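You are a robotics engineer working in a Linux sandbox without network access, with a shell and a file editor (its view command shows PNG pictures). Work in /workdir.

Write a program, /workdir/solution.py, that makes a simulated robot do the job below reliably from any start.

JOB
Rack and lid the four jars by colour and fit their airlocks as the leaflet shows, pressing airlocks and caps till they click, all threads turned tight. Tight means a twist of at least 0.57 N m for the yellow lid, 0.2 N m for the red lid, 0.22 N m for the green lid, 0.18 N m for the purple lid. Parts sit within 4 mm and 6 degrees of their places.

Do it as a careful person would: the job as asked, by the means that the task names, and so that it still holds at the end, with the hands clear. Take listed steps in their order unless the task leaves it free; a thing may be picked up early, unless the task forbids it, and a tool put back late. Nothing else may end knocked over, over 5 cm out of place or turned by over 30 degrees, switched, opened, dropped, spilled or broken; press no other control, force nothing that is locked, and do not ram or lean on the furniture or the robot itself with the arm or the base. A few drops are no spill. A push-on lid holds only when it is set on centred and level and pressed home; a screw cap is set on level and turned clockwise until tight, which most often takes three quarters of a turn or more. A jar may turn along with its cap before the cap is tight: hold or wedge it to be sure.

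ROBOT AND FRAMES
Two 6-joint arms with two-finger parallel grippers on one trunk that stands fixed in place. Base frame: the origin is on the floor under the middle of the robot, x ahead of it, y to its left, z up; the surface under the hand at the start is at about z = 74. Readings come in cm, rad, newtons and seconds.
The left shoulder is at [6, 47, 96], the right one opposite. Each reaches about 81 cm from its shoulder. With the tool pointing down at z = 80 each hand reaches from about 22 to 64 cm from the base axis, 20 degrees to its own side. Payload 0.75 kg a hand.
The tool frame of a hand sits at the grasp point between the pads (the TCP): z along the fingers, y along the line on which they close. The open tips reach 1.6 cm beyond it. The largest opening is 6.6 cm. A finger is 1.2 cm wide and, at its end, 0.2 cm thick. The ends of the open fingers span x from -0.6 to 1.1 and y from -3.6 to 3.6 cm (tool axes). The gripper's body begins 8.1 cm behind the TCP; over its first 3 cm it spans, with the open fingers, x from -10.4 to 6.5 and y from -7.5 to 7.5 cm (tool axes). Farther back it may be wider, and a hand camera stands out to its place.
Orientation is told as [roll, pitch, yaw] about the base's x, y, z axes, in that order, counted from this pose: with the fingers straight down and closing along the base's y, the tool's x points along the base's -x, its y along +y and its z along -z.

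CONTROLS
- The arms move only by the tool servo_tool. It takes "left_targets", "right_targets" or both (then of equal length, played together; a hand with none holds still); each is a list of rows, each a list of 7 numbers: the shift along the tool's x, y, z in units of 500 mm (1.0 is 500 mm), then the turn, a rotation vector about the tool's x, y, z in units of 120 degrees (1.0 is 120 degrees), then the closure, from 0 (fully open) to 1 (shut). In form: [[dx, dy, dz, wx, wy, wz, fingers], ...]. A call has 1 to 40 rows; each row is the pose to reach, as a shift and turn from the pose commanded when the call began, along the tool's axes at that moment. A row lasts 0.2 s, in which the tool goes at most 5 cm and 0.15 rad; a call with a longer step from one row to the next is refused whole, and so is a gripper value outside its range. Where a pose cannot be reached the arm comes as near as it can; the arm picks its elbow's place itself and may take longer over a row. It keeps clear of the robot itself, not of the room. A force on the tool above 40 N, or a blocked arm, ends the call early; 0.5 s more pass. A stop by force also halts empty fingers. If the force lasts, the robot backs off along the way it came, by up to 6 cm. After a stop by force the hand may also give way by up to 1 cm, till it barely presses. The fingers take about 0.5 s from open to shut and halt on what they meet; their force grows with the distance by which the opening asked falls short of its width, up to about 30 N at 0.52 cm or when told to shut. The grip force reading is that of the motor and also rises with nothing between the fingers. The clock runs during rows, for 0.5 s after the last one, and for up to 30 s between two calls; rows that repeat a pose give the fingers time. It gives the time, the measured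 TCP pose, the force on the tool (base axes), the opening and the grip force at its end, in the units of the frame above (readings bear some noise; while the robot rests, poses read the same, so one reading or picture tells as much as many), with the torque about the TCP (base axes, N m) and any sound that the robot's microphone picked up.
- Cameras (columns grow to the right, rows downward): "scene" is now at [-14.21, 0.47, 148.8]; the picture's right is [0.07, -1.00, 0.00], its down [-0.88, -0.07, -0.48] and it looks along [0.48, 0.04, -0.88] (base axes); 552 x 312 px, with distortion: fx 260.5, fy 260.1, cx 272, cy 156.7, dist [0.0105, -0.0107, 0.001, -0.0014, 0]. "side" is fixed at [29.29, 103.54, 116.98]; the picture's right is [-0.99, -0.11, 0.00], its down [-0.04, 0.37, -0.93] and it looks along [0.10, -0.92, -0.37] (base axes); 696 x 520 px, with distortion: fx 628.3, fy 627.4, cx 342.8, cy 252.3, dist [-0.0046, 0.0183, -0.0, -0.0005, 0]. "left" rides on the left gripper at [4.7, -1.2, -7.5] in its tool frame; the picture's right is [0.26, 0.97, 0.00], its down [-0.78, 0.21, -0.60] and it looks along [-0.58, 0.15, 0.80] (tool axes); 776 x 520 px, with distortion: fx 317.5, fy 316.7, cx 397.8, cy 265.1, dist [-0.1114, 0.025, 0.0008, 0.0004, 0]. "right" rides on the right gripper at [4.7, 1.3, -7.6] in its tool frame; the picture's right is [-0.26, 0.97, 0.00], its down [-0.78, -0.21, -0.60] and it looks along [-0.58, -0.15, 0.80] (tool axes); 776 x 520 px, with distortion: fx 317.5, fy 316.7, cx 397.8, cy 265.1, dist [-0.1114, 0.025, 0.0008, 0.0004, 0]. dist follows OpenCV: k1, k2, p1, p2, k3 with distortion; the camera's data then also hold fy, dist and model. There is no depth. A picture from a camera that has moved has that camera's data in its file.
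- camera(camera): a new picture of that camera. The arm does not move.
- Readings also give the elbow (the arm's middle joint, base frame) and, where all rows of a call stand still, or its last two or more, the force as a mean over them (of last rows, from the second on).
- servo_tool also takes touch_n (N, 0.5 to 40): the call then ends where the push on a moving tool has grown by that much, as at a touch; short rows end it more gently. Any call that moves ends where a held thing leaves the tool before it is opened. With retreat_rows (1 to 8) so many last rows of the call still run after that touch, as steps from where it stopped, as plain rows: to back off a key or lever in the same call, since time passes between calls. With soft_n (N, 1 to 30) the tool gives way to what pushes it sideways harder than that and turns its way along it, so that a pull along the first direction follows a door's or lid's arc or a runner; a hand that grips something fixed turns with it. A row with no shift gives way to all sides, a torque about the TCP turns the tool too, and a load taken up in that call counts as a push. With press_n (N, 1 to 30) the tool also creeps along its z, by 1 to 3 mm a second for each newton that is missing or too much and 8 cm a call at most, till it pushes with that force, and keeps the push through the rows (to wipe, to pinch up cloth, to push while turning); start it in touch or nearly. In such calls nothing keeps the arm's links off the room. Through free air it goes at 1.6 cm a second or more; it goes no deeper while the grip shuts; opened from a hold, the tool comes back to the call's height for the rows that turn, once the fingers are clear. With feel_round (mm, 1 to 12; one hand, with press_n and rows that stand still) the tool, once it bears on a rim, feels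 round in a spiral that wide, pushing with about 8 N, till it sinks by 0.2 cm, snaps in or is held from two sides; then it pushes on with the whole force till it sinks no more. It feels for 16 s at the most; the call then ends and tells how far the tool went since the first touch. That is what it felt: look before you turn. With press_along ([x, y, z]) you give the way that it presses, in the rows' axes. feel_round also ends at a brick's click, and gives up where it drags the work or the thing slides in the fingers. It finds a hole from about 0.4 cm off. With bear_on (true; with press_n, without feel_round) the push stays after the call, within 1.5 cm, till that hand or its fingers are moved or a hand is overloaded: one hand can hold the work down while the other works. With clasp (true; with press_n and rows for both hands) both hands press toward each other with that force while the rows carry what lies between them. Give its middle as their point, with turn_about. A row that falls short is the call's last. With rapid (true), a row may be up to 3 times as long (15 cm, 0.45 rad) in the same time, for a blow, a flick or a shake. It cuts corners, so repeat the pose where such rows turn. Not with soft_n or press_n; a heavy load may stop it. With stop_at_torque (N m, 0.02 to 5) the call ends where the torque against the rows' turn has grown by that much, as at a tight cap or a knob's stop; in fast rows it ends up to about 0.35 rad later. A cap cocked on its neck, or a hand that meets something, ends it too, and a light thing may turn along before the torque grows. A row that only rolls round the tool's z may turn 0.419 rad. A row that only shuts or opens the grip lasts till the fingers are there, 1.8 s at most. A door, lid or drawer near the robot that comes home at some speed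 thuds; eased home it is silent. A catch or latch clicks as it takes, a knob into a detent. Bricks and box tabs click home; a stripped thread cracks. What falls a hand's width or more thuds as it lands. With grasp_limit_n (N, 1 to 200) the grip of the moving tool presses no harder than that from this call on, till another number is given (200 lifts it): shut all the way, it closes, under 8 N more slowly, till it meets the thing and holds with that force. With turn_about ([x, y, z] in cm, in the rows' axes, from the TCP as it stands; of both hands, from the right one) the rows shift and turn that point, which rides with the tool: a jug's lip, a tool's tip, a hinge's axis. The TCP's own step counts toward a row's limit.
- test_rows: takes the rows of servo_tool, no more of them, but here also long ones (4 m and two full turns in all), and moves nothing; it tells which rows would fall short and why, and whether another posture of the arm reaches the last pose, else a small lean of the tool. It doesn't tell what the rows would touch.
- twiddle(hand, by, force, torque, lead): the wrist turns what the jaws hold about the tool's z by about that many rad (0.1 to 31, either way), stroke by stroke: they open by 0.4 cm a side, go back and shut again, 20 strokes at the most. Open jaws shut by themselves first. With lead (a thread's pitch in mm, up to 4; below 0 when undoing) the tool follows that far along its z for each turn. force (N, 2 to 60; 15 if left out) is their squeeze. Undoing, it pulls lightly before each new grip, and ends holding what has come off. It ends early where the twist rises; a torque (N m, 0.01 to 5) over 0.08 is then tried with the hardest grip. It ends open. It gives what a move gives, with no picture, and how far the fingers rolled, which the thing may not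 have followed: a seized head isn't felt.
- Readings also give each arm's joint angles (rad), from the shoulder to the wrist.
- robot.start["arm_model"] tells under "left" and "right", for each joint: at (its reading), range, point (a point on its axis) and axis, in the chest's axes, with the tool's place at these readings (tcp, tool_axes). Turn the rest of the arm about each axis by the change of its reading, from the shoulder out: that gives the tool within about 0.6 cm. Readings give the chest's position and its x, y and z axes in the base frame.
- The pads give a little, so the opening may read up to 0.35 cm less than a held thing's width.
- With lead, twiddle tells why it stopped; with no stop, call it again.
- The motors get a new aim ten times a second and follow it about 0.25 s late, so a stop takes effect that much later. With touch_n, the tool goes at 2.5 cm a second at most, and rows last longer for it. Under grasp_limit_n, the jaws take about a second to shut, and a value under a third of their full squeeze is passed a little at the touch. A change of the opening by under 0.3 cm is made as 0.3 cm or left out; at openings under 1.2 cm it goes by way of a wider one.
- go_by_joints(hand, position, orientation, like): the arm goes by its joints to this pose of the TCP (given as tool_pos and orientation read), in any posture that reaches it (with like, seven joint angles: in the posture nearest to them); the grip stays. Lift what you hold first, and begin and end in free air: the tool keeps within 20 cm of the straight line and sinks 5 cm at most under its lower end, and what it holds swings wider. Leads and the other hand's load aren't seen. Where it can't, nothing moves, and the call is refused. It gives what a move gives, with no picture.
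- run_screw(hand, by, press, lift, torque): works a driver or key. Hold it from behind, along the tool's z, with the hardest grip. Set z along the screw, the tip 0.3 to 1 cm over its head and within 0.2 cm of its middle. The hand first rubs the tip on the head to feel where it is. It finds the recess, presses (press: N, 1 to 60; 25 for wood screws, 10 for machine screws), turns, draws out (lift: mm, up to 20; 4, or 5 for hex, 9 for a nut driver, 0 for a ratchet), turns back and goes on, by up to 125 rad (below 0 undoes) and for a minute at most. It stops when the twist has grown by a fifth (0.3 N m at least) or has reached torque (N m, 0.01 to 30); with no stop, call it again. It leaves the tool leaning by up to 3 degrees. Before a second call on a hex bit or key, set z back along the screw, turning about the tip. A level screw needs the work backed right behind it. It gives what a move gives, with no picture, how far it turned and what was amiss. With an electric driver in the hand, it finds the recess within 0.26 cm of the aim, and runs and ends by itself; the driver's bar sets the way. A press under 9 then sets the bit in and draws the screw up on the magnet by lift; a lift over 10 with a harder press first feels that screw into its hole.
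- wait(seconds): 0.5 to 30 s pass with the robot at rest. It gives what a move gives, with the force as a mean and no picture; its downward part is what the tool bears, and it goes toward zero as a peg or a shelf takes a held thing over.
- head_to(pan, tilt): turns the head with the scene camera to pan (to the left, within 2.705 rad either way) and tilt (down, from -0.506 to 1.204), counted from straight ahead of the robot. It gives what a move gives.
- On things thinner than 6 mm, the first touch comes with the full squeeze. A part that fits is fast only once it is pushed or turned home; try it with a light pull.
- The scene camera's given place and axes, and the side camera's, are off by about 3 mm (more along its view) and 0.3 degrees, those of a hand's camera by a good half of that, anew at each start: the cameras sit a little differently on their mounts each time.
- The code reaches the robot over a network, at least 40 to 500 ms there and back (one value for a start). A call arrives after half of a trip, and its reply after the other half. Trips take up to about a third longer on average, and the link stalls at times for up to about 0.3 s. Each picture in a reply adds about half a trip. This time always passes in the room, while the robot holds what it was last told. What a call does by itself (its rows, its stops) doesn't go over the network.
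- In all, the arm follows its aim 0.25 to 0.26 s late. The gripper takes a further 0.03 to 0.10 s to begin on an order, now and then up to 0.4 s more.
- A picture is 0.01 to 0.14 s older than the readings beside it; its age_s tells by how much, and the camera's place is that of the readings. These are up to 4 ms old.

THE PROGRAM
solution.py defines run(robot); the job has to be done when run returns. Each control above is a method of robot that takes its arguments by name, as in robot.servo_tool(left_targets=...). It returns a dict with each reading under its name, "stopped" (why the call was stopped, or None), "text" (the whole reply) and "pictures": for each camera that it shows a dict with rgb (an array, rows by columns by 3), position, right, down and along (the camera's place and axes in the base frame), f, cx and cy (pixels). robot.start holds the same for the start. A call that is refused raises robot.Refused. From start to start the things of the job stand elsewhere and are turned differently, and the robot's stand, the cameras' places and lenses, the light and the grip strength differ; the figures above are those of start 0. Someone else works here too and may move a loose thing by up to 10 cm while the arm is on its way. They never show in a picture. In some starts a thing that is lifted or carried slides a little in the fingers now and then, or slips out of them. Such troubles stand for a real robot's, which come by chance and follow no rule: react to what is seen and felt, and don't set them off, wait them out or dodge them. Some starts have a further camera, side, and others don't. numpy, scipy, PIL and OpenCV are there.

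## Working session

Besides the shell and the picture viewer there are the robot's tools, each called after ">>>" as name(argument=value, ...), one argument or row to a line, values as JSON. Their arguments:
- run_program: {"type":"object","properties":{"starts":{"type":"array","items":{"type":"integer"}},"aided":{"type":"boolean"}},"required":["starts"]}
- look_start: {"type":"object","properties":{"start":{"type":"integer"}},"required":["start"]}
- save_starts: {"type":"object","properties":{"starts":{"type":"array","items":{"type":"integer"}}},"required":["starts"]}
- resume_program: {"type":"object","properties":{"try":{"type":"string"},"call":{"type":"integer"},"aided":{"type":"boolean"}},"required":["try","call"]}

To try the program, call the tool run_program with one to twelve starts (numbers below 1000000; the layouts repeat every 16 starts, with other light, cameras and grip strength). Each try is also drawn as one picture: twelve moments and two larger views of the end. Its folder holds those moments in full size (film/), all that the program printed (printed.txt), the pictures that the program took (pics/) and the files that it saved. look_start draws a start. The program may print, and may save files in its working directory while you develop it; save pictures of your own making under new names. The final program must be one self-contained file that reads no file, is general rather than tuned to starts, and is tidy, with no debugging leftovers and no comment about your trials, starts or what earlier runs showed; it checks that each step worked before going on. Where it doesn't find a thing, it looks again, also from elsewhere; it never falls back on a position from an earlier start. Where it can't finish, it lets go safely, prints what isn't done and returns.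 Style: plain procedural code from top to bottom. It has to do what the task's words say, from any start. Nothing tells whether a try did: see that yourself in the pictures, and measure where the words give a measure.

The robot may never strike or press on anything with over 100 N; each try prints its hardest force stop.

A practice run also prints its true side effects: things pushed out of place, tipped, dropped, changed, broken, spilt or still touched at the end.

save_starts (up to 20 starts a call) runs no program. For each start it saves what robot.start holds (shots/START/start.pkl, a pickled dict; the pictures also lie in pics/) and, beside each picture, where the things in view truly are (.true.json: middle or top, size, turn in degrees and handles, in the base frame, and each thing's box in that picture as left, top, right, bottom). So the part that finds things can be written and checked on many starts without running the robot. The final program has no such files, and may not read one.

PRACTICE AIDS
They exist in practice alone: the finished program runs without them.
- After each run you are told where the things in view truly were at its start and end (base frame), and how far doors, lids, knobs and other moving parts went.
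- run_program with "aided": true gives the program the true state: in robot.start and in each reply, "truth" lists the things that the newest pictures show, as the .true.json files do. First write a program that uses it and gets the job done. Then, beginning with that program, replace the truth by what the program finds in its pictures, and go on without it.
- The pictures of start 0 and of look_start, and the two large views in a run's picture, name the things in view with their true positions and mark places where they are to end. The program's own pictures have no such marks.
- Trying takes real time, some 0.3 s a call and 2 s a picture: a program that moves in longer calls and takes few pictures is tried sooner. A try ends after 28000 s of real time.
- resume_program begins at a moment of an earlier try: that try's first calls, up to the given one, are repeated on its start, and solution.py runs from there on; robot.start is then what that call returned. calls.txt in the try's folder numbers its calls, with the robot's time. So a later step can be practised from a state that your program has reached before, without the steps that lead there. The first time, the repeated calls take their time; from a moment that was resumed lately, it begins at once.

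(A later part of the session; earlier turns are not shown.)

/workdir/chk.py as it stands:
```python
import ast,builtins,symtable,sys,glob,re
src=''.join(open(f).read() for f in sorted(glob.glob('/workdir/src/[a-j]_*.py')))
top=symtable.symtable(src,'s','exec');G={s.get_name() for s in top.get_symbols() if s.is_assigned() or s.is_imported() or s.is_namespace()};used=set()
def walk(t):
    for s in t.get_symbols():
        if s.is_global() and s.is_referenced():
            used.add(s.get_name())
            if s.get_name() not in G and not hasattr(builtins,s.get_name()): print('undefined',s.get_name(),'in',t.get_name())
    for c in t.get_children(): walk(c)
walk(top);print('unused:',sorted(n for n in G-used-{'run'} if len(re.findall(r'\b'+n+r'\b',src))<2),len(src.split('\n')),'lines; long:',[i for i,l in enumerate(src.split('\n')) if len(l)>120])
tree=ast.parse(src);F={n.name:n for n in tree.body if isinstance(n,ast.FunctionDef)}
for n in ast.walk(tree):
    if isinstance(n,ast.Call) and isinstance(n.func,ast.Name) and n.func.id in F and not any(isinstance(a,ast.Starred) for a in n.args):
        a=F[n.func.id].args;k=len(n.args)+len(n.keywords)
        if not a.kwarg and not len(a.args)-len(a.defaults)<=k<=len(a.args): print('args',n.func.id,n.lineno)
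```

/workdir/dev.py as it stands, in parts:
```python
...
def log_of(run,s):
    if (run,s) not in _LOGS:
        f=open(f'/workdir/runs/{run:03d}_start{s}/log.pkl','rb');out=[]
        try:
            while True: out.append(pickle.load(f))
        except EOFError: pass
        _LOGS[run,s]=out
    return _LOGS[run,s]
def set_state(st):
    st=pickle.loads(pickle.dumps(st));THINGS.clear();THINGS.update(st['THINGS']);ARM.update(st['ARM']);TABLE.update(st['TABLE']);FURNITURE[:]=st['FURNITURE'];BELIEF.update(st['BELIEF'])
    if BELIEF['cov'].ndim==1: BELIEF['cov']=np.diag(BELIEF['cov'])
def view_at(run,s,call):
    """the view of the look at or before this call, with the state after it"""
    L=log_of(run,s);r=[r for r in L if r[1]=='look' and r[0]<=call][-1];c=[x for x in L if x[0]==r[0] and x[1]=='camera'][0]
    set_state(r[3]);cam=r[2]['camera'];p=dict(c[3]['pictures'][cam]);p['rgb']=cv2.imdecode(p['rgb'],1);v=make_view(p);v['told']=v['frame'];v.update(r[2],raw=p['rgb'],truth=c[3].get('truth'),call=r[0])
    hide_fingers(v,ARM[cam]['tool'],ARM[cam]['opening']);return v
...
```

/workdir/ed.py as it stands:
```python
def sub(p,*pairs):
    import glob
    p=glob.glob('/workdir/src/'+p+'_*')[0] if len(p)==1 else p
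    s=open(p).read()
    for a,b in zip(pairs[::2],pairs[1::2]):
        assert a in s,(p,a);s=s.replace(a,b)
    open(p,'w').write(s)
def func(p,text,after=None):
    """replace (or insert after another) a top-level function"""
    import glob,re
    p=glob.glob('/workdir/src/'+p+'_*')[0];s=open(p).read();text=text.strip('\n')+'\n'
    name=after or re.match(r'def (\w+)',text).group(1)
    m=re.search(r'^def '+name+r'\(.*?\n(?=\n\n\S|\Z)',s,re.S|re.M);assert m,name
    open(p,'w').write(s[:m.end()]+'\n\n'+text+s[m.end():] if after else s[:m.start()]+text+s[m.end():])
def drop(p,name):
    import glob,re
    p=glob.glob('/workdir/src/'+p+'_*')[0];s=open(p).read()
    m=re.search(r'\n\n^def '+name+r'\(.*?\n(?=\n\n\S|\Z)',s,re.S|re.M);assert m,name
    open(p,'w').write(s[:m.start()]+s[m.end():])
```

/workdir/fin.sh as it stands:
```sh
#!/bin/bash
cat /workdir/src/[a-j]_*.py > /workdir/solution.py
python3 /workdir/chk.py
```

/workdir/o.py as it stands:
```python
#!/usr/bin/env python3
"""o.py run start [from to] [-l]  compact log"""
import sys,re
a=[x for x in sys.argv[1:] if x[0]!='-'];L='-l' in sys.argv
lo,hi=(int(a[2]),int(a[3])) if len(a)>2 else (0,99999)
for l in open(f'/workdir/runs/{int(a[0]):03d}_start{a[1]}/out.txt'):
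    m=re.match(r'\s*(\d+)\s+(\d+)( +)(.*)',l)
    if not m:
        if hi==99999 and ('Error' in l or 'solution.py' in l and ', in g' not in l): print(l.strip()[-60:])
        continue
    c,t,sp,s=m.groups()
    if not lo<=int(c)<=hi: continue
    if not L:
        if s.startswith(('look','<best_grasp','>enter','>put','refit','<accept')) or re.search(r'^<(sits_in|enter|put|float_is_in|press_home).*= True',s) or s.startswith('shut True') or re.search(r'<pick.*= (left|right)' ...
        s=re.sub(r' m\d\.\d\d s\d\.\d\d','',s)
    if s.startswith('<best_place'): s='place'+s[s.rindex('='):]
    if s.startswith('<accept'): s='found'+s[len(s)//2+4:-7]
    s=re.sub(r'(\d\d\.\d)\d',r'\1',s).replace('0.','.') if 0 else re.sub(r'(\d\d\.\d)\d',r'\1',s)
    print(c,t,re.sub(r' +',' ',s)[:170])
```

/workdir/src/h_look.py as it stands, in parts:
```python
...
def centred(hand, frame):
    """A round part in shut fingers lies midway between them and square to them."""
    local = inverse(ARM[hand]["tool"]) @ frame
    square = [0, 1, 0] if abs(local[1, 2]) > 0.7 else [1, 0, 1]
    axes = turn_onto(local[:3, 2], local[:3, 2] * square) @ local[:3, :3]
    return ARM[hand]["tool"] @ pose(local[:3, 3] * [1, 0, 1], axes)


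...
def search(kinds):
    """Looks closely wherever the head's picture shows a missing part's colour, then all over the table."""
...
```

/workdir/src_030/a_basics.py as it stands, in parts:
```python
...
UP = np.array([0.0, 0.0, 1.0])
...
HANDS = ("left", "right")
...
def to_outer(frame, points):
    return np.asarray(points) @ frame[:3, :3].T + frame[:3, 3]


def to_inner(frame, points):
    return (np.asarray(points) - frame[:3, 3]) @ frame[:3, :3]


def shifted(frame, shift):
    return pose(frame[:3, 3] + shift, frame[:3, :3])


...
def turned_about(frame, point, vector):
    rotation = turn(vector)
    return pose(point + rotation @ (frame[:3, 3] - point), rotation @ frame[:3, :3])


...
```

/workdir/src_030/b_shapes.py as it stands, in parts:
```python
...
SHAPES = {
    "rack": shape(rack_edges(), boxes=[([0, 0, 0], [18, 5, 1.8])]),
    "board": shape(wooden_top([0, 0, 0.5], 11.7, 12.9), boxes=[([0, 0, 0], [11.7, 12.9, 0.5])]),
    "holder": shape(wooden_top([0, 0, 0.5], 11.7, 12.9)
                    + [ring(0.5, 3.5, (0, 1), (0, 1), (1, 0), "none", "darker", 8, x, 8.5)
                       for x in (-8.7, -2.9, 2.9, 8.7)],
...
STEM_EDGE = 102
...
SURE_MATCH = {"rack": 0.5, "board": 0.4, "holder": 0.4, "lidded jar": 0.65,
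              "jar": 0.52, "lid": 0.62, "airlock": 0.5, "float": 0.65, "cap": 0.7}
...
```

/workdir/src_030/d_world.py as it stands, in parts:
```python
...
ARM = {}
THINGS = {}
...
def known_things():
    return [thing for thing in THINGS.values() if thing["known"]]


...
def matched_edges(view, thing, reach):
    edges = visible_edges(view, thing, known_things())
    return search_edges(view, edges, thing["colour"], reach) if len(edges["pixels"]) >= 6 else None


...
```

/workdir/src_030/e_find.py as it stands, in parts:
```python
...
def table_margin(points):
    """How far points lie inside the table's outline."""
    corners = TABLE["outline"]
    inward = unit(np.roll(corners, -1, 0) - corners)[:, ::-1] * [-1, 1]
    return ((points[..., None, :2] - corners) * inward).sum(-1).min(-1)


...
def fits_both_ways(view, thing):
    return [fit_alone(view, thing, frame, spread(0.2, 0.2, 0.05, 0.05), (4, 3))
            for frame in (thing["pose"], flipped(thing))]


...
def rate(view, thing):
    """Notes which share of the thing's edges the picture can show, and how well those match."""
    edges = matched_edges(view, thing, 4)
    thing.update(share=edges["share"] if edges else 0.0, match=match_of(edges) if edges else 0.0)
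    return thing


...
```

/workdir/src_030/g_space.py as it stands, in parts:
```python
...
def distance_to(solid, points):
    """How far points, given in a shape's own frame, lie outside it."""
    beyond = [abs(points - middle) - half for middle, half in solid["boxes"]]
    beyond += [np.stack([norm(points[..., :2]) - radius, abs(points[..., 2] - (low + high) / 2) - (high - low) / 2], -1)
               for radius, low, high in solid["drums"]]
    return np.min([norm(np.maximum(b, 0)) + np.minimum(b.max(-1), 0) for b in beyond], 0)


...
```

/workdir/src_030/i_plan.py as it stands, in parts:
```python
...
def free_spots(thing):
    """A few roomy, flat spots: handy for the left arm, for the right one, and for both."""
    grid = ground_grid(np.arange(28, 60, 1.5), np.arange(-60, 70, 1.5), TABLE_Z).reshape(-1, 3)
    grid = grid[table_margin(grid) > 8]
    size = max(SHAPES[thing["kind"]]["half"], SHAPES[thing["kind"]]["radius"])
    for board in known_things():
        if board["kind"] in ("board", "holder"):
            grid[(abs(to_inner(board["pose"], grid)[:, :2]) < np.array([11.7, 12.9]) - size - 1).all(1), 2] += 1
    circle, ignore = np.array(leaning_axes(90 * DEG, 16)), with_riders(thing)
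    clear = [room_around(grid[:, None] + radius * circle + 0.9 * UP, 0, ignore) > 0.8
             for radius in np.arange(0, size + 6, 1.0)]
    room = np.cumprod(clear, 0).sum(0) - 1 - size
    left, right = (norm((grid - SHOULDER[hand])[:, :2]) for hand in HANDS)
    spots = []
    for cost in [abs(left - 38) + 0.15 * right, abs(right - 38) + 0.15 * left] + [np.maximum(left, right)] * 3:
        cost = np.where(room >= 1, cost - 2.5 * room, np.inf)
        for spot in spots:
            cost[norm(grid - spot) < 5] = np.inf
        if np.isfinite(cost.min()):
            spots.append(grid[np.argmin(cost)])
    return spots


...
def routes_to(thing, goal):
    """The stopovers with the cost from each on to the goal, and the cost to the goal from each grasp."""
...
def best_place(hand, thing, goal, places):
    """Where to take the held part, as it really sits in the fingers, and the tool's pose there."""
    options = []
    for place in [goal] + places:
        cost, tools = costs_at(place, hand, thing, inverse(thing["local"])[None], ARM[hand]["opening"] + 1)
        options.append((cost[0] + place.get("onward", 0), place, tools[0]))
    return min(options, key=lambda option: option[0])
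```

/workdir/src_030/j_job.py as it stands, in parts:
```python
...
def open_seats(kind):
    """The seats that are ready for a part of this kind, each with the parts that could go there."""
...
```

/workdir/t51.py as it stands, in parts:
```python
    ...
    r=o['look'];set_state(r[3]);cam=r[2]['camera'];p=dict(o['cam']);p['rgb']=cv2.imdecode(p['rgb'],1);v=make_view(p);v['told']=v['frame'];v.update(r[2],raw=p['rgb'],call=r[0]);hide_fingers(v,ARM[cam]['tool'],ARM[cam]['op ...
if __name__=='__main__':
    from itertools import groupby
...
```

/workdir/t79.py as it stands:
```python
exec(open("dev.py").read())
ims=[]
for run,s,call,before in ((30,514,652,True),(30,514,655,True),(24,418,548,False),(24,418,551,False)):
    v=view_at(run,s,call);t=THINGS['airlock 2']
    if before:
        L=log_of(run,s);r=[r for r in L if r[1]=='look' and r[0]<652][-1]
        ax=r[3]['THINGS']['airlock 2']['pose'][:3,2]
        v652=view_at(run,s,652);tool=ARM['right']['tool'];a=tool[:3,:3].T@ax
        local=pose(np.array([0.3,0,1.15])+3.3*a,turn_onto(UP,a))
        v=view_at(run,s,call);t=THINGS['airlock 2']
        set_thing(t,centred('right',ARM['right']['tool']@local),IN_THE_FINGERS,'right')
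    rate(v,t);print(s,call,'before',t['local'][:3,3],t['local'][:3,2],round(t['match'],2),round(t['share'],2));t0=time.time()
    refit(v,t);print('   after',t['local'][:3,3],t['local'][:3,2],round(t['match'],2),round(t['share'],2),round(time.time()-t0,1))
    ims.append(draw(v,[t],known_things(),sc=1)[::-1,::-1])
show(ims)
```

View /workdir/v/a.png

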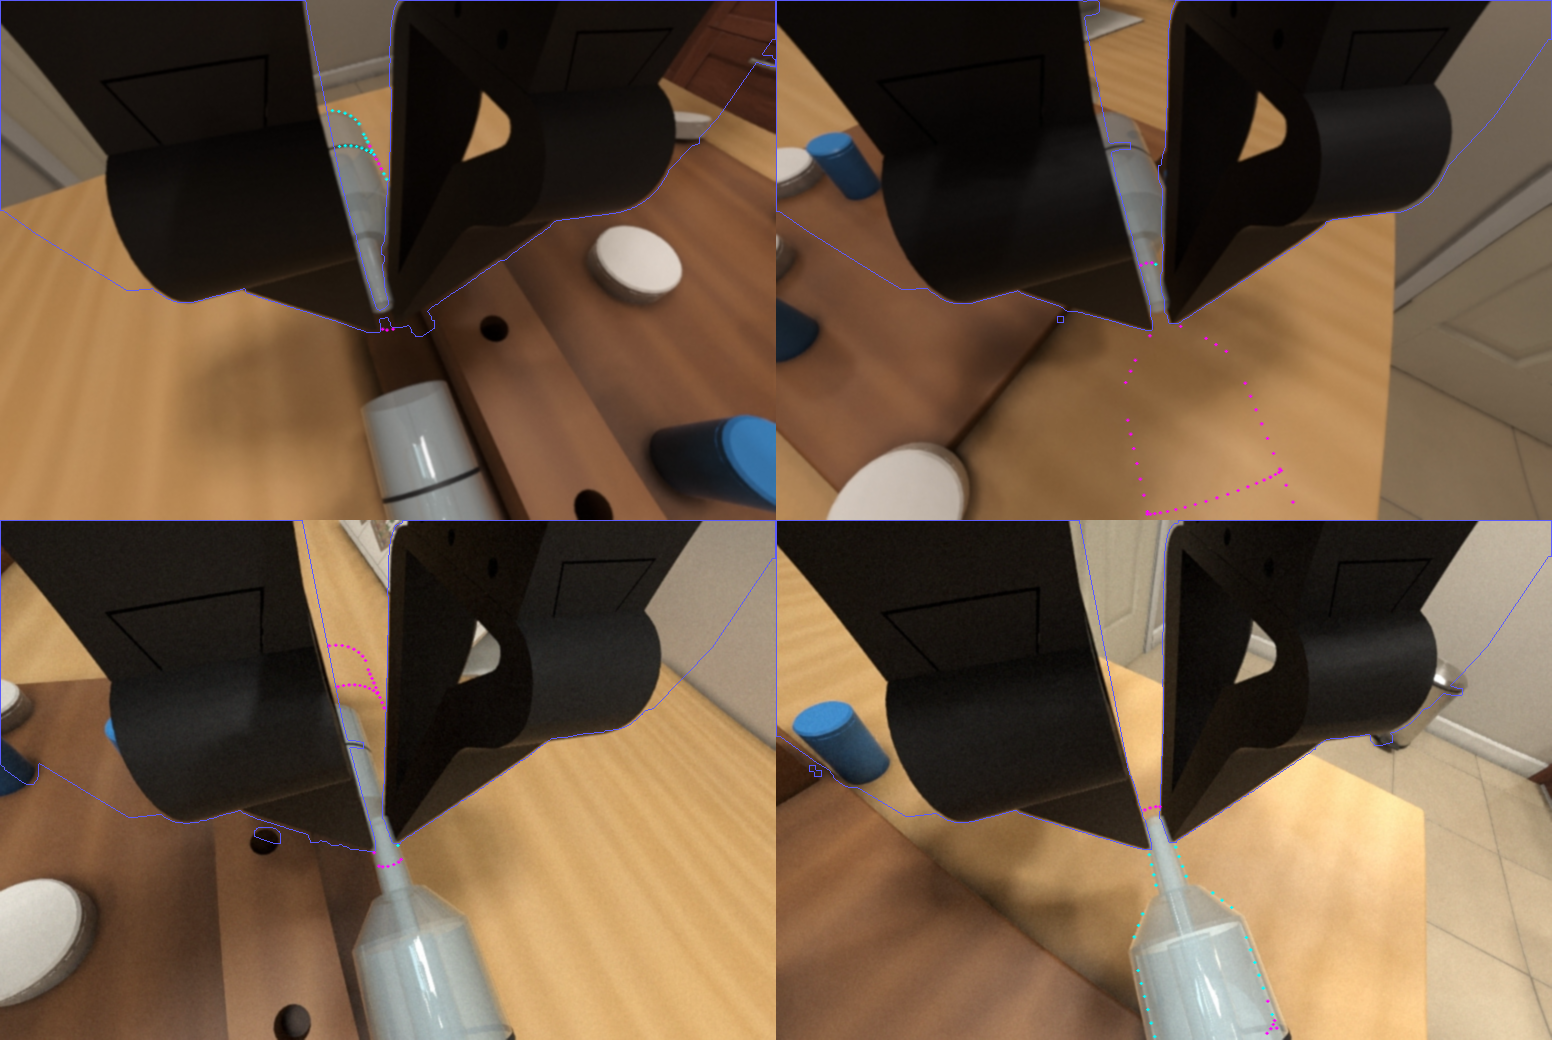

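```bash
cd /workdir; export OMP_NUM_THREADS=1; ./o.py 30 514 638 662 -l | cut -c1-220
```

```text
640 1064 look r airlock 1(34.1,12.3,88.7) t1 m0.84 s0.84 err(0.04,-0.12,-0.02) T0 rack m0.83
640 1064 <sits_in airlock 1(34.1,12.3,88.7) t1 m0.84 s0.84 err(0.04,-0.12,-0.02) T0 @red lid(34.1,12.3,88.7) t0 2.40 = True
640 1064 >fit_one airlock
640 1064 <best_grasp airlock 2(62.1,-26.9,76.7) t90 m0.51 s0.60 = grasp right g2 sl-90 c25.6 o1.9
640 1064 <best_grasp airlock 3(61.7,-34.5,76.6) t87 m0.75 s0.57 = grasp right g2 sl-90 c28.4 o1.9
640 1064 >bring airlock 2(62.1,-26.9,76.7) t90 m0.51 s0.60 @green lid(33.8,3.48,88.7) t0 
640 1064 <best_grasp airlock 2(62.1,-26.9,76.7) t90 m0.51 s0.60 = grasp right g2 sl-90 c25.6 o1.9
643 1074 look r airlock 2(62.0,-26.8,76.7) t90 m0.61 s0.72 rack m0.00
645 1075 look r airlock 2(62.0,-26.8,76.7) t90 m0.67 s0.70 rack m0.00
650 1083 shut True 0.6 32.7
652 1084 refit m0.32 (-0.18,0.22,-2.37) airlock 2(61.9,-26.9,77.4) t91 m0.71 s0.61
652 1084 look r airlock 2(61.9,-26.9,77.4) t91 m0.71 s0.61 rack m0.00 in(3.55,-0.23,3.95)
652 1084 <pick airlock 2(61.9,-26.9,77.4) t91 m0.71 s0.61 = right
652 1084 place= 18.9 @None(44.5,-45.0,75.6) t90 (46.6,-41.9,79.4)
652 1084 >put right airlock 2(61.9,-26.9,77.4) t91 m0.71 s0.61 @None(44.5,-45.0,75.6) t90 (46.6,-41.9,79.4) False
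655 1092 look r airlock 2(44.5,-45.0,78.2) t90 m0.02 s0.66 rack m0.00 in(3.55,-0.23,3.95)
657 1094 look r airlock 2(44.5,-44.9,76.6) t90 m0.02 s0.66 rack m0.00 in(3.54,-0.23,3.95)
661 1100 refit m0.63 (0.11,0.04,0.03) float 3(56.8,-38.9,75.9) t2 m0.80 s0.30 err(0.47,0.04,0.18) T0
661 1100 <lose airlock 2(44.5,-45.0,75.4) t90 m0.00 s0.77 = None
661 1100 look r airlock 2(44.5,-45.0,75.4) t90 m0.00 s0.77 rack m0.00
661 1100 >fit_one airlock
661 1100 >search 
662 1100 !! None ['heard: thud, thud'] [[0.6, 0.3, -0.2], [-1.3, 0.8, -1.3]]
```

```bash
cd /workdir && export OMP_NUM_THREADS=1 && python3 - <<'E'
from ed import *
func('h','''
def slid_poses(hand, thing):
    """Where a held part may be after sliding or swinging; a stem may be that of an airlock pointing the other way."""
    tool, frame = ARM[hand]["tool"], centred(hand, thing["pose"])
    across, closing, along = tool[:3, :3].T
    pinch = to_outer(tool, [0.3, 0, 1])
    swung = [turned_about(frame, pinch, angle * closing) for angle in np.linspace(-1, 1, 9)]
    likeliest = swung[3:6]
    if ARM[hand]["opening"] < 1.2 and thing["match"] < SURE_MATCH["airlock"]:
        likeliest.append(turned_about(frame, pinch, np.pi * closing))
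    shifts = [x * across + z * along for x in (-0.6, 0, 0.6) for z in (-0.7, -0.35, 0, 0.35, 0.7, 1.05)]
    return swung + [shifted(start, shift) for start in likeliest for shift in shifts]
''')
E
python3 t79.py; grep -n "def check_way_up" -B14 -A22 src/e_find.py
```

```text
514 652 before [3.6  0.   1.16] [ 1. -0.  0.] 0.02 0.52
   after [-4.14 -0.    1.35] [-1.    0.01  0.  ] 0.83 0.35 1.4
514 655 before [3.6  0.   1.16] [ 1. -0.  0.] 0.01 0.53
   after [-3.94  0.02  1.19] [-1.   -0.03  0.04] 0.73 0.37 1.0
418 548 before [-3.03 -0.    1.39] [-1. -0.  0.] 0.06 0.39
   after [4.45 0.04 1.47] [ 1.    0.03 -0.06] 0.81 0.34 1.1
418 551 before [-3.03 -0.    1.39] [-1. -0.  0.] 0.06 0.4
   after [4.48 0.05 1.54] [ 1.    0.02 -0.04] 0.86 0.36 1.0
377-    light = np.log(sample(view["rgb"], pixels).mean(-1) + 8)
378-    rim_step = np.median((light[:, 4:] - light[:, :-4]).max(1))
379-    closed = np.clip(2 - rim_step / (0.14 if thing["kind"] == "lid" else 0.085), -2, 2)
380-    return in_sight(view, pixels).all() * np.sign(eye[2]) * closed * ramp(abs(unit(eye)[2]), 0.3, 0.55)
381-
382-
383-def way_up_evidence(view, thing):
384-    """Above 0 if the part's top is at the end believed."""
385-    if thing["kind"] == "airlock":
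386-        return airlock_evidence(view, thing)
387-    judge = {"float": float_evidence, "jar": jar_evidence}.get(thing["kind"], skirt_evidence)
388-    return judge(view, thing, to_inner(thing["pose"], view["frame"][:3, 3]))
389-
390-
391:def check_way_up(view, thing):
392-    doubtful = thing["kind"] in ("lid", "float", "cap") or (thing["pose"][2, 2] < 0.6 and not is_lidded(thing))
393-    if doubtful and thing["share"] > 0.5 and thing["match"] > 0.55 * SURE_MATCH[thing["kind"]]:
394-        thing["way_up"] = min(thing["way_up"] + way_up_evidence(view, thing), 3.0)
395-        if thing["way_up"] < 0:
396-            thing.update(local=flipped(thing), way_up=-thing["way_up"])
397-            loosen(thing, spread(0.2, 0.1, 0.05, 0.05))
398-            refresh()
399-
400-
401-def rate(view, thing):
402-    """Notes which share of the thing's edges the picture can show, and how well those match."""
403-    edges = matched_edges(view, thing, 4)
404-    thing.update(share=edges["share"] if edges else 0.0, match=match_of(edges) if edges else 0.0)
405-    return thing
406-
407-
408-def is_absent(thing):
409-    return thing["share"] > 0.5 and thing["match"] < 0.2
```

```bash
cd /workdir && sed -n 296,376p src/e_find.py; export OMP_NUM_THREADS=1; ./o.py 30 514 0 650 -l | grep -i "airlock [23]" | head -12 | cut -c1-200; ls -d runs/0[123]*_start* | awk -F start '$2%16==2'
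```

```text
                        break
                    barren.append(middle)
            else:
                break


def accept_sighting(view, thing, found):
    for other in known_things():
        alike = other["kind"] == thing["kind"] and other["colour"] == thing["colour"] and other["on"] is None
        if alike and norm(other["pose"][:3, 3] - found["pose"][:3, 3]) < 1.3 * SHAPES[thing["kind"]]["radius"]:
            other["known"] = False
    frame, tilt = found["pose"], 0.15
    if thing["kind"] == "float" and frame[2, 2] > 0.9:
        frame, tilt = pose(frame[:3, 3]), 0.01
    set_thing(thing, frame, spread(0.6, 0.45, tilt, tilt))
    riders = [other for other in THINGS.values() if other["on"] == thing["name"]]
    for rider in riders:
        rider["known"] = True
    correct_belief(view, [thing] + riders)
    for rider in riders:
        if is_absent(rate(view, rider)):
            lose(rider)
    thing.update(way_up=float(frame[2, 2] > 0.9), fitted=False)
    check_way_up(view, rate(view, thing))


def flipped(thing):
    """The thing's pose end for end, about the middle of what shows best."""
    middle = {"jar": 0.79, "airlock": 1.7, "lid": -0.15}.get(thing["kind"], 0.0)
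    return thing["pose"] @ pose([0, 0, 2 * middle], np.diag([1.0, -1.0, -1.0]))


def fits_both_ways(view, thing):
    return [fit_alone(view, thing, frame, spread(0.2, 0.2, 0.05, 0.05), (4, 3))
            for frame in (thing["pose"], flipped(thing))]


def arc_pixels(view, frame, points):
    """Pixels of points, given in a part's frame, as they sweep a way round its axis."""
    return project(view, to_outer(frame, [points @ turn(angle * UP) for angle in np.linspace(-0.7, 0.7, 11)]))


def float_evidence(view, thing, eye):
    """A float has a seam round its top, and its open end looks darker than its closed one."""
    near, end, upright = unit(eye * [1, 1, 0]) * 1.06, np.sign(eye[2]) * UP, abs(thing["pose"][2, 2])
    heights = np.outer(np.linspace(1.1, 1.65, 12), UP)
    pixels = np.array([arc_pixels(view, thing["pose"], near + sign * heights) for sign in (1, -1)])
    light = sample(view["rgb"], pixels)[..., 1:].mean((1, 3)) + 8
    banks = np.minimum(np.maximum.accumulate(light, 1), np.maximum.accumulate(light[:, ::-1], 1)[:, ::-1])
    seam = np.clip(25 * np.subtract(*(banks / light).max(1)), -1, 1) * (upright < 0.6)
    at_end, at_side = sample(view["rgb"], project(view, to_outer(thing["pose"], [1.7 * end, near])))[:, 2] + 8
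    closed = np.clip(1.5 * np.log(at_end / at_side / (0.3 + 0.7 * upright)), -0.6, 0.6) * (0.5 + 0.5 * upright)
    return in_sight(view, pixels).all() * (seam + end[2] * closed * ramp(unit(eye - 1.7 * end) @ end, 0.35, 0.55))


def jar_evidence(view, thing, eye):
    """A jar's foot looks dark, and its rim shows at the other end; both tell most from the side."""
    upper, heights = unit((unit(eye) + thing["pose"][2, :3]) * [1, 1, 0]) * 2.7, np.linspace(5.6, 6.5, 10)
    pixels = np.array([arc_pixels(view, thing["pose"], upper + np.outer(0.79 + sign * heights, UP))
                       for sign in (-1, 1)])
    foot, beyond_mouth = np.median(sample(view["rgb"], pixels).mean(-1).min(-1), 1) + 8
    dark_foot = in_sight(view, pixels).all() * np.clip(1.5 * np.log(beyond_mouth / foot), -1, 1)
    rim = np.clip(3 * np.subtract(*(fit["match"] for fit in fits_both_ways(view, thing))), -0.6, 0.6)
    return (dark_foot + rim) * (1 - 0.7 * ramp(abs(unit(eye)[2]), 0.5, 0.75))


def airlock_evidence(view, thing):
    """An airlock's stem shows at its foot."""
    stems = []
    for fit in fits_both_ways(view, thing):
        edges = matched_edges(view, fit, 4)
        scores = edges["score"][edges["number"] == STEM_EDGE].max(1) if edges else []
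        stems.append((np.sum(scores) + 0.8) / (len(scores) + 2))
    return np.clip(2.2 * (stems[0] - stems[1]), -1, 1)


def skirt_evidence(view, thing, eye):
    """The inside of a lid's or cap's skirt is darker than its rim."""
    radius, low, high = SHAPES[thing["kind"]]["drums"][0]
    far, level = -unit(eye * [1, 1, 0]), (high if eye[2] > 0 else low) * UP
    pixels = arc_pixels(view, thing["pose"], np.outer(radius - np.linspace(0.75, 0.08, 12), far) + level)
6 13 found0 airlock 2(62.4,-23.4,76.7) t90 m0.85 s0.57 err(0.21,0.17,0.11) T90
12 25 found1 airlock 3(62.8,-34.7,75.5) t86 m0.88 s0.61
560 944 <best_grasp airlock 2(62.4,-23.4,76.7) t89 m0.00 s0.00 err(0.11,0.08,0.10) T90 = grasp right g2 sl70 c34.3 o1.9
560 944 <best_grasp airlock 3(62.0,-34.5,76.3) t85 m0.00 s0.00 = grasp right g2 sl70 c43.0 o1.8
582 975 <best_grasp airlock 2(62.4,-23.4,76.7) t89 m0.63 s0.09 err(0.51,0.05,0.11) T90 = grasp right g2 sl70 c33.3 o1.9
582 975 <best_grasp airlock 3(61.9,-34.5,76.3) t86 m0.72 s0.71 = grasp right g2 sl90 c33.7 o1.9
611 1019 <best_grasp airlock 2(62.3,-23.4,76.7) t89 m0.63 s0.09 err(0.50,0.04,0.10) T90 = grasp right g2 sl70 c25.7 o1.9
611 1019 <best_grasp airlock 3(61.9,-34.5,76.3) t86 m0.72 s0.71 = grasp right g2 sl70 c28.2 o1.9
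640 1064 <best_grasp airlock 2(62.1,-26.9,76.7) t90 m0.51 s0.60 = grasp right g2 sl-90 c25.6 o1.9
640 1064 <best_grasp airlock 3(61.7,-34.5,76.6) t87 m0.75 s0.57 = grasp right g2 sl-90 c28.4 o1.9
640 1064 >bring airlock 2(62.1,-26.9,76.7) t90 m0.51 s0.60 @green lid(33.8,3.48,88.7) t0 
640 1064 <best_grasp airlock 2(62.1,-26.9,76.7) t90 m0.51 s0.60 = grasp right g2 sl-90 c25.6 o1.9
runs/014_start2
runs/015_start2
runs/016_start114
runs/019_start210
runs/020_start322
runs/021_start322
runs/022_start322
runs/023_start402
runs/024_start418
runs/030_start514
```

```bash
cd /workdir && export OMP_NUM_THREADS=1 && python3 - <<'E'
from ed import *
func('e','''
def airlock_evidence(view, thing):
    """An airlock's stem shows at its foot; what shows where another airlock lies doesn't count."""
    others = [other for other in known_things() if other["kind"] == "airlock" and other["name"] != thing["name"]]
    stems = []
    for fit in fits_both_ways(view, thing):
        tip = to_outer(fit["pose"], -4 * UP)
        alone = all(distance_to(SHAPES["airlock"], to_inner(other["pose"], tip)) > 0.8 for other in others)
        edges = alone and matched_edges(view, fit, 4)
        scores = edges["score"][edges["number"] == STEM_EDGE].max(1) if edges else []
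        stems.append((np.sum(scores) + 0.8) / (len(scores) + 2))
    return np.clip(2.2 * (stems[0] - stems[1]), -1, 1)
''')
E
cat > t80.py <<'E'
exec(open("dev.py").read())
def old(view, thing):
    stems = []
    for fit in fits_both_ways(view, thing):
        edges = matched_edges(view, fit, 4)
        scores = edges["score"][edges["number"] == STEM_EDGE].max(1) if edges else []
        stems.append((np.sum(scores) + 0.8) / (len(scores) + 2))
    return np.clip(2.2 * (stems[0] - stems[1]), -1, 1)
for run,s,end in ((30,514,650),(24,418,546)):
    for c in [r[0] for r in log_of(run,s) if r[1]=='look' and r[0]<end and any(t['kind']=='airlock' and t['known'] and t['on'] is None and t['pose'][2,2]<.6 and t['share']>.5 and t['match']>.28 for t in r[3]['THINGS'].values())]:
        v=view_at(run,s,c)
        for t in known_things():
            if t['kind']=='airlock' and t['on'] is None and t['pose'][2,2]<.6 and rate(v,t)['share']>.45 and t['match']>.28:
                print(s,c,t['name'],t['pose'][:3,3],'axis y',round(t['pose'][1,2]),'way',round(t['way_up'],2),'old',round(old(v,t),2),'new',round(airlock_evidence(v,t),2))
E
python3 t80.py | cut -c1-120 | head -70
```

```text
514 6 airlock 2 [ 62.41 -23.48  76.73] axis y -1 way 0.54 old 0.54 new 0.54
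514 12 airlock 2 [ 62.33 -23.49  76.76] axis y -1 way 0.54 old 0.28 new 0.28
514 12 airlock 3 [ 62.8  -34.75  75.54] axis y -1 way 1.0 old 1.0 new 1.0
514 14 airlock 3 [ 62.03 -34.6   76.3 ] axis y -1 way 2.0 old 1.0 new 1.0
514 21 airlock 2 [ 62.42 -23.49  76.7 ] axis y -1 way 0.54 old 1.0 new 1.0
514 33 airlock 3 [ 62.05 -34.6   76.28] axis y -1 way 2.0 old 0.46 new 0.46
514 562 airlock 3 [ 62.03 -34.58  76.29] axis y -1 way 3.0 old 1.0 new 1.0
514 564 airlock 3 [ 62.01 -34.58  76.36] axis y -1 way 3.0 old 1.0 new 1.0
514 568 airlock 3 [ 61.95 -34.59  76.36] axis y -1 way 3.0 old 1.0 new 1.0
514 585 airlock 3 [ 61.95 -34.59  76.36] axis y -1 way 3.0 old 1.0 new 1.0
514 587 airlock 3 [ 61.95 -34.59  76.35] axis y -1 way 3.0 old 1.0 new 1.0
514 611 airlock 3 [ 61.95 -34.58  76.35] axis y -1 way 3.0 old 0.95 new 0.95
514 614 airlock 2 [ 62.12 -26.91  76.71] axis y 1 way 0.38 old 0.92 new 0.0
514 614 airlock 3 [ 61.86 -34.59  76.52] axis y -1 way 3.0 old 1.0 new 0.67
514 616 airlock 2 [ 62.11 -26.94  76.7 ] axis y 1 way 1.29 old 0.91 new 0.0
514 616 airlock 3 [ 61.82 -34.58  76.58] axis y -1 way 3.0 old 1.0 new 0.52
514 622 airlock 2 [ 62.11 -26.95  76.7 ] axis y 1 way 1.61 old 0.36 new -0.65
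514 622 airlock 3 [ 61.8  -34.59  76.62] axis y -1 way 3.0 old 1.0 new 0.52
514 643 airlock 2 [ 62.04 -26.85  76.78] axis y 1 way 1.94 old 0.33 new 0.0
514 643 airlock 3 [ 61.7  -34.52  76.68] axis y -1 way 3.0 old 1.0 new 0.75
514 645 airlock 2 [ 62.07 -26.85  76.78] axis y 1 way 2.28 old 0.33 new 0.0
514 645 airlock 3 [ 61.65 -34.51  76.71] axis y -1 way 3.0 old 1.0 new 0.73
418 6 airlock 2 [ 62.81 -24.41  75.88] axis y -1 way 1.0 old 1.0 new 1.0
418 12 airlock 2 [ 62.84 -24.49  75.96] axis y -1 way 1.0 old -0.03 new 1.0
418 12 airlock 3 [ 62.56 -35.25  75.43] axis y -1 way 1.0 old 1.0 new 1.0
418 14 airlock 3 [ 61.72 -35.19  76.33] axis y -1 way 2.0 old 1.0 new 1.0
418 21 airlock 2 [ 62.22 -24.06  76.61] axis y -1 way 1.0 old 1.0 new 1.0
418 483 airlock 2 [ 62.23 -24.03  76.73] axis y -1 way 0.14 old -0.83 new 0.0
418 490 airlock 2 [ 61.8  -27.37  76.85] axis y 1 way 1.01 old 0.73 new 0.0
418 511 airlock 2 [ 61.76 -27.38  76.86] axis y 1 way 1.89 old 0.89 new 0.0
418 511 airlock 3 [ 61.71 -35.19  76.48] axis y -1 way 3.0 old 1.0 new 0.67
418 513 airlock 2 [ 61.76 -27.38  76.88] axis y 1 way 2.89 old 1.0 new 0.0
418 513 airlock 3 [ 61.71 -35.21  76.51] axis y -1 way 3.0 old 1.0 new 0.54
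418 518 airlock 2 [ 61.75 -27.37  76.89] axis y 1 way 3.0 old 0.54 new -0.48
418 518 airlock 3 [ 61.69 -35.24  76.54] axis y -1 way 3.0 old 1.0 new 0.43
418 539 airlock 2 [ 61.79 -27.41  76.87] axis y 1 way 2.23 old -0.75 new -1.0
418 539 airlock 3 [ 61.63 -35.12  76.58] axis y -1 way 3.0 old 0.99 new 0.0
418 541 airlock 2 [ 61.79 -27.41  76.88] axis y 1 way 1.59 old -0.61 new -0.95
```

```bash
cd /workdir && export OMP_NUM_THREADS=1 && nproc && cat > t81.py <<'E'
exec(open("dev.py").read())
import re
from multiprocessing import Pool
src=open('src_030/i_plan.py').read();base=re.search(r'^def free_spots\(.*?\n(?=\n\n\S)',src,re.S|re.M).group(0)
def one(rs):
    run,s=rs;out=[];prev={};last=None
    for r in log_of(run,s):
        if r[1]!='look': continue
        T=r[3]['THINGS']
        for n,t in T.items():
            if n in prev and prev[n]['on'] in HANDS and t['on'] is None and prev[n]['pose'][2,3]<82 and t['kind'] in('airlock','float','cap') and len(out)<4:
                res=[]
                for w in (0,0.8,1.5):
                    exec(base.replace('cost - 2.5 * room',f'cost - 2.5 * room - {w} * np.minimum(table_margin(grid), 16)'),globals())
                    set_state(first[3]);th=THINGS[n];seats=open_seats(th['kind'])
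                    if not seats: break
                    best=[]
                    for goal,_ in seats[:1]:
                        places,onward=routes_to(th,goal);c,p,tool=best_place(th['on'],th,goal,places)
                        res.append(f"c{c:5.1f} ({p['pose'][0,3]:.0f},{p['pose'][1,3]:.0f}) m{float(table_margin(p['pose'][:3,3])):.0f}{'*' if p['on'] else ''}")
                out.append(f'{s} {r[0]} {n:10s} '+' | '.join(res))
            if t['on'] in HANDS and (n not in prev or prev[n]['on'] not in HANDS): first=r
        prev=T
    return out
if __name__=='__main__':
    jobs=[(30,int(d.split('start')[1])) for d in sorted(glob.glob('runs/030_start*'))]
    for o in Pool(4).imap(one,jobs): [print(x) for x in o]
E
timeout 560 python3 t81.py
```

```text
1
512 551 airlock 4  c 18.8 (43,-40) m9 | c 18.8 (43,-40) m9 | c 18.8 (43,-40) m9
512 599 airlock 2  c 18.8 (43,-40) m9 | c 18.8 (43,-40) m9 | c 18.8 (43,-40) m9
512 662 float 1    c 13.6 (46,0) m27 | c 13.6 (46,0) m27 | c 13.6 (46,0) m27
512 861 cap 1      c 13.8 (31,-18) m12 | c 13.8 (36,-22) m16 | c 13.8 (36,-22) m16
513 636 airlock 3  c 18.9 (43,-51) m9 | c 18.9 (43,-51) m9 | c 25.0 (49,-8) m25
514 661 airlock 2  c 18.9 (44,-45) m9 | c 18.9 (44,-45) m9 | c 23.4 (50,-3) m27
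514 777 airlock 2  c 18.9 (44,-45) m9 | c 18.9 (44,-45) m9 | c 26.8 (50,-3) m27
514 914 float 3    c 14.5 (48,0) m24 | c 14.5 (48,0) m24 | c 14.5 (48,0) m24
515 553 airlock 4  c 18.9 (43,-51) m8 | c 18.9 (43,-51) m8 | c 25.6 (49,-8) m26
515 707 cap 3      c  inf (33,15) m10* | c  inf (33,15) m10* | c  inf (33,15) m10*
517 694 float 2    c 14.4 (48,4) m24 | c 14.4 (48,4) m24 | c 14.4 (48,4) m24
518 763 float 4    c 19.1 (44,-44) m21 | c 19.1 (44,-44) m21 | c 19.1 (44,-44) m21
519 708 float 4    c 19.8 (43,-51) m9 | c 19.9 (44,-40) m20 | c 19.9 (44,-40) m20
520 673 airlock 3  c 18.9 (43,-40) m9 | c 18.9 (43,-40) m9 | c 18.9 (43,-40) m9
520 719 float 4    c 13.3 (46,0) m23 | c 13.3 (46,0) m23 | c 13.3 (46,0) m23
522 584 airlock 2  c 19.0 (44,-45) m9 | c 19.0 (44,-45) m9 | c 24.3 (50,-3) m27
522 627 airlock 3  c 19.0 (44,-45) m9 | c 19.0 (44,-45) m9 | c 27.0 (46,0) m23
524 725 float 2    c 13.7 (46,0) m24 | c 13.7 (46,0) m24 | c 13.7 (46,0) m24
524 817 float 4    c 19.4 (43,-51) m9 | c 19.4 (43,-51) m9 | c 19.3 (44,-28) m22
526 657 airlock 2  c 18.9 (43,-54) m9 | c 23.6 (49,0) m27 | c 23.6 (49,0) m27
```

```bash
cd /workdir && ./fin.sh; rm -rf src_031; cp -r src src_031; wc -l solution.py; grep -n "print(\|open(\|truth\|pickle\|imwrite" solution.py; awk 'length>120' solution.py | wc -l; python3 -c "import solution; print('ok')"
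```

```text
unused: [] 2472 lines; long: []
2471 solution.py
2463:        print("Had to stop:", trouble)
2471:            print(f"Not done: the {colour} jar, from its step '{next_step(colour)}' on.")
0
ok
```

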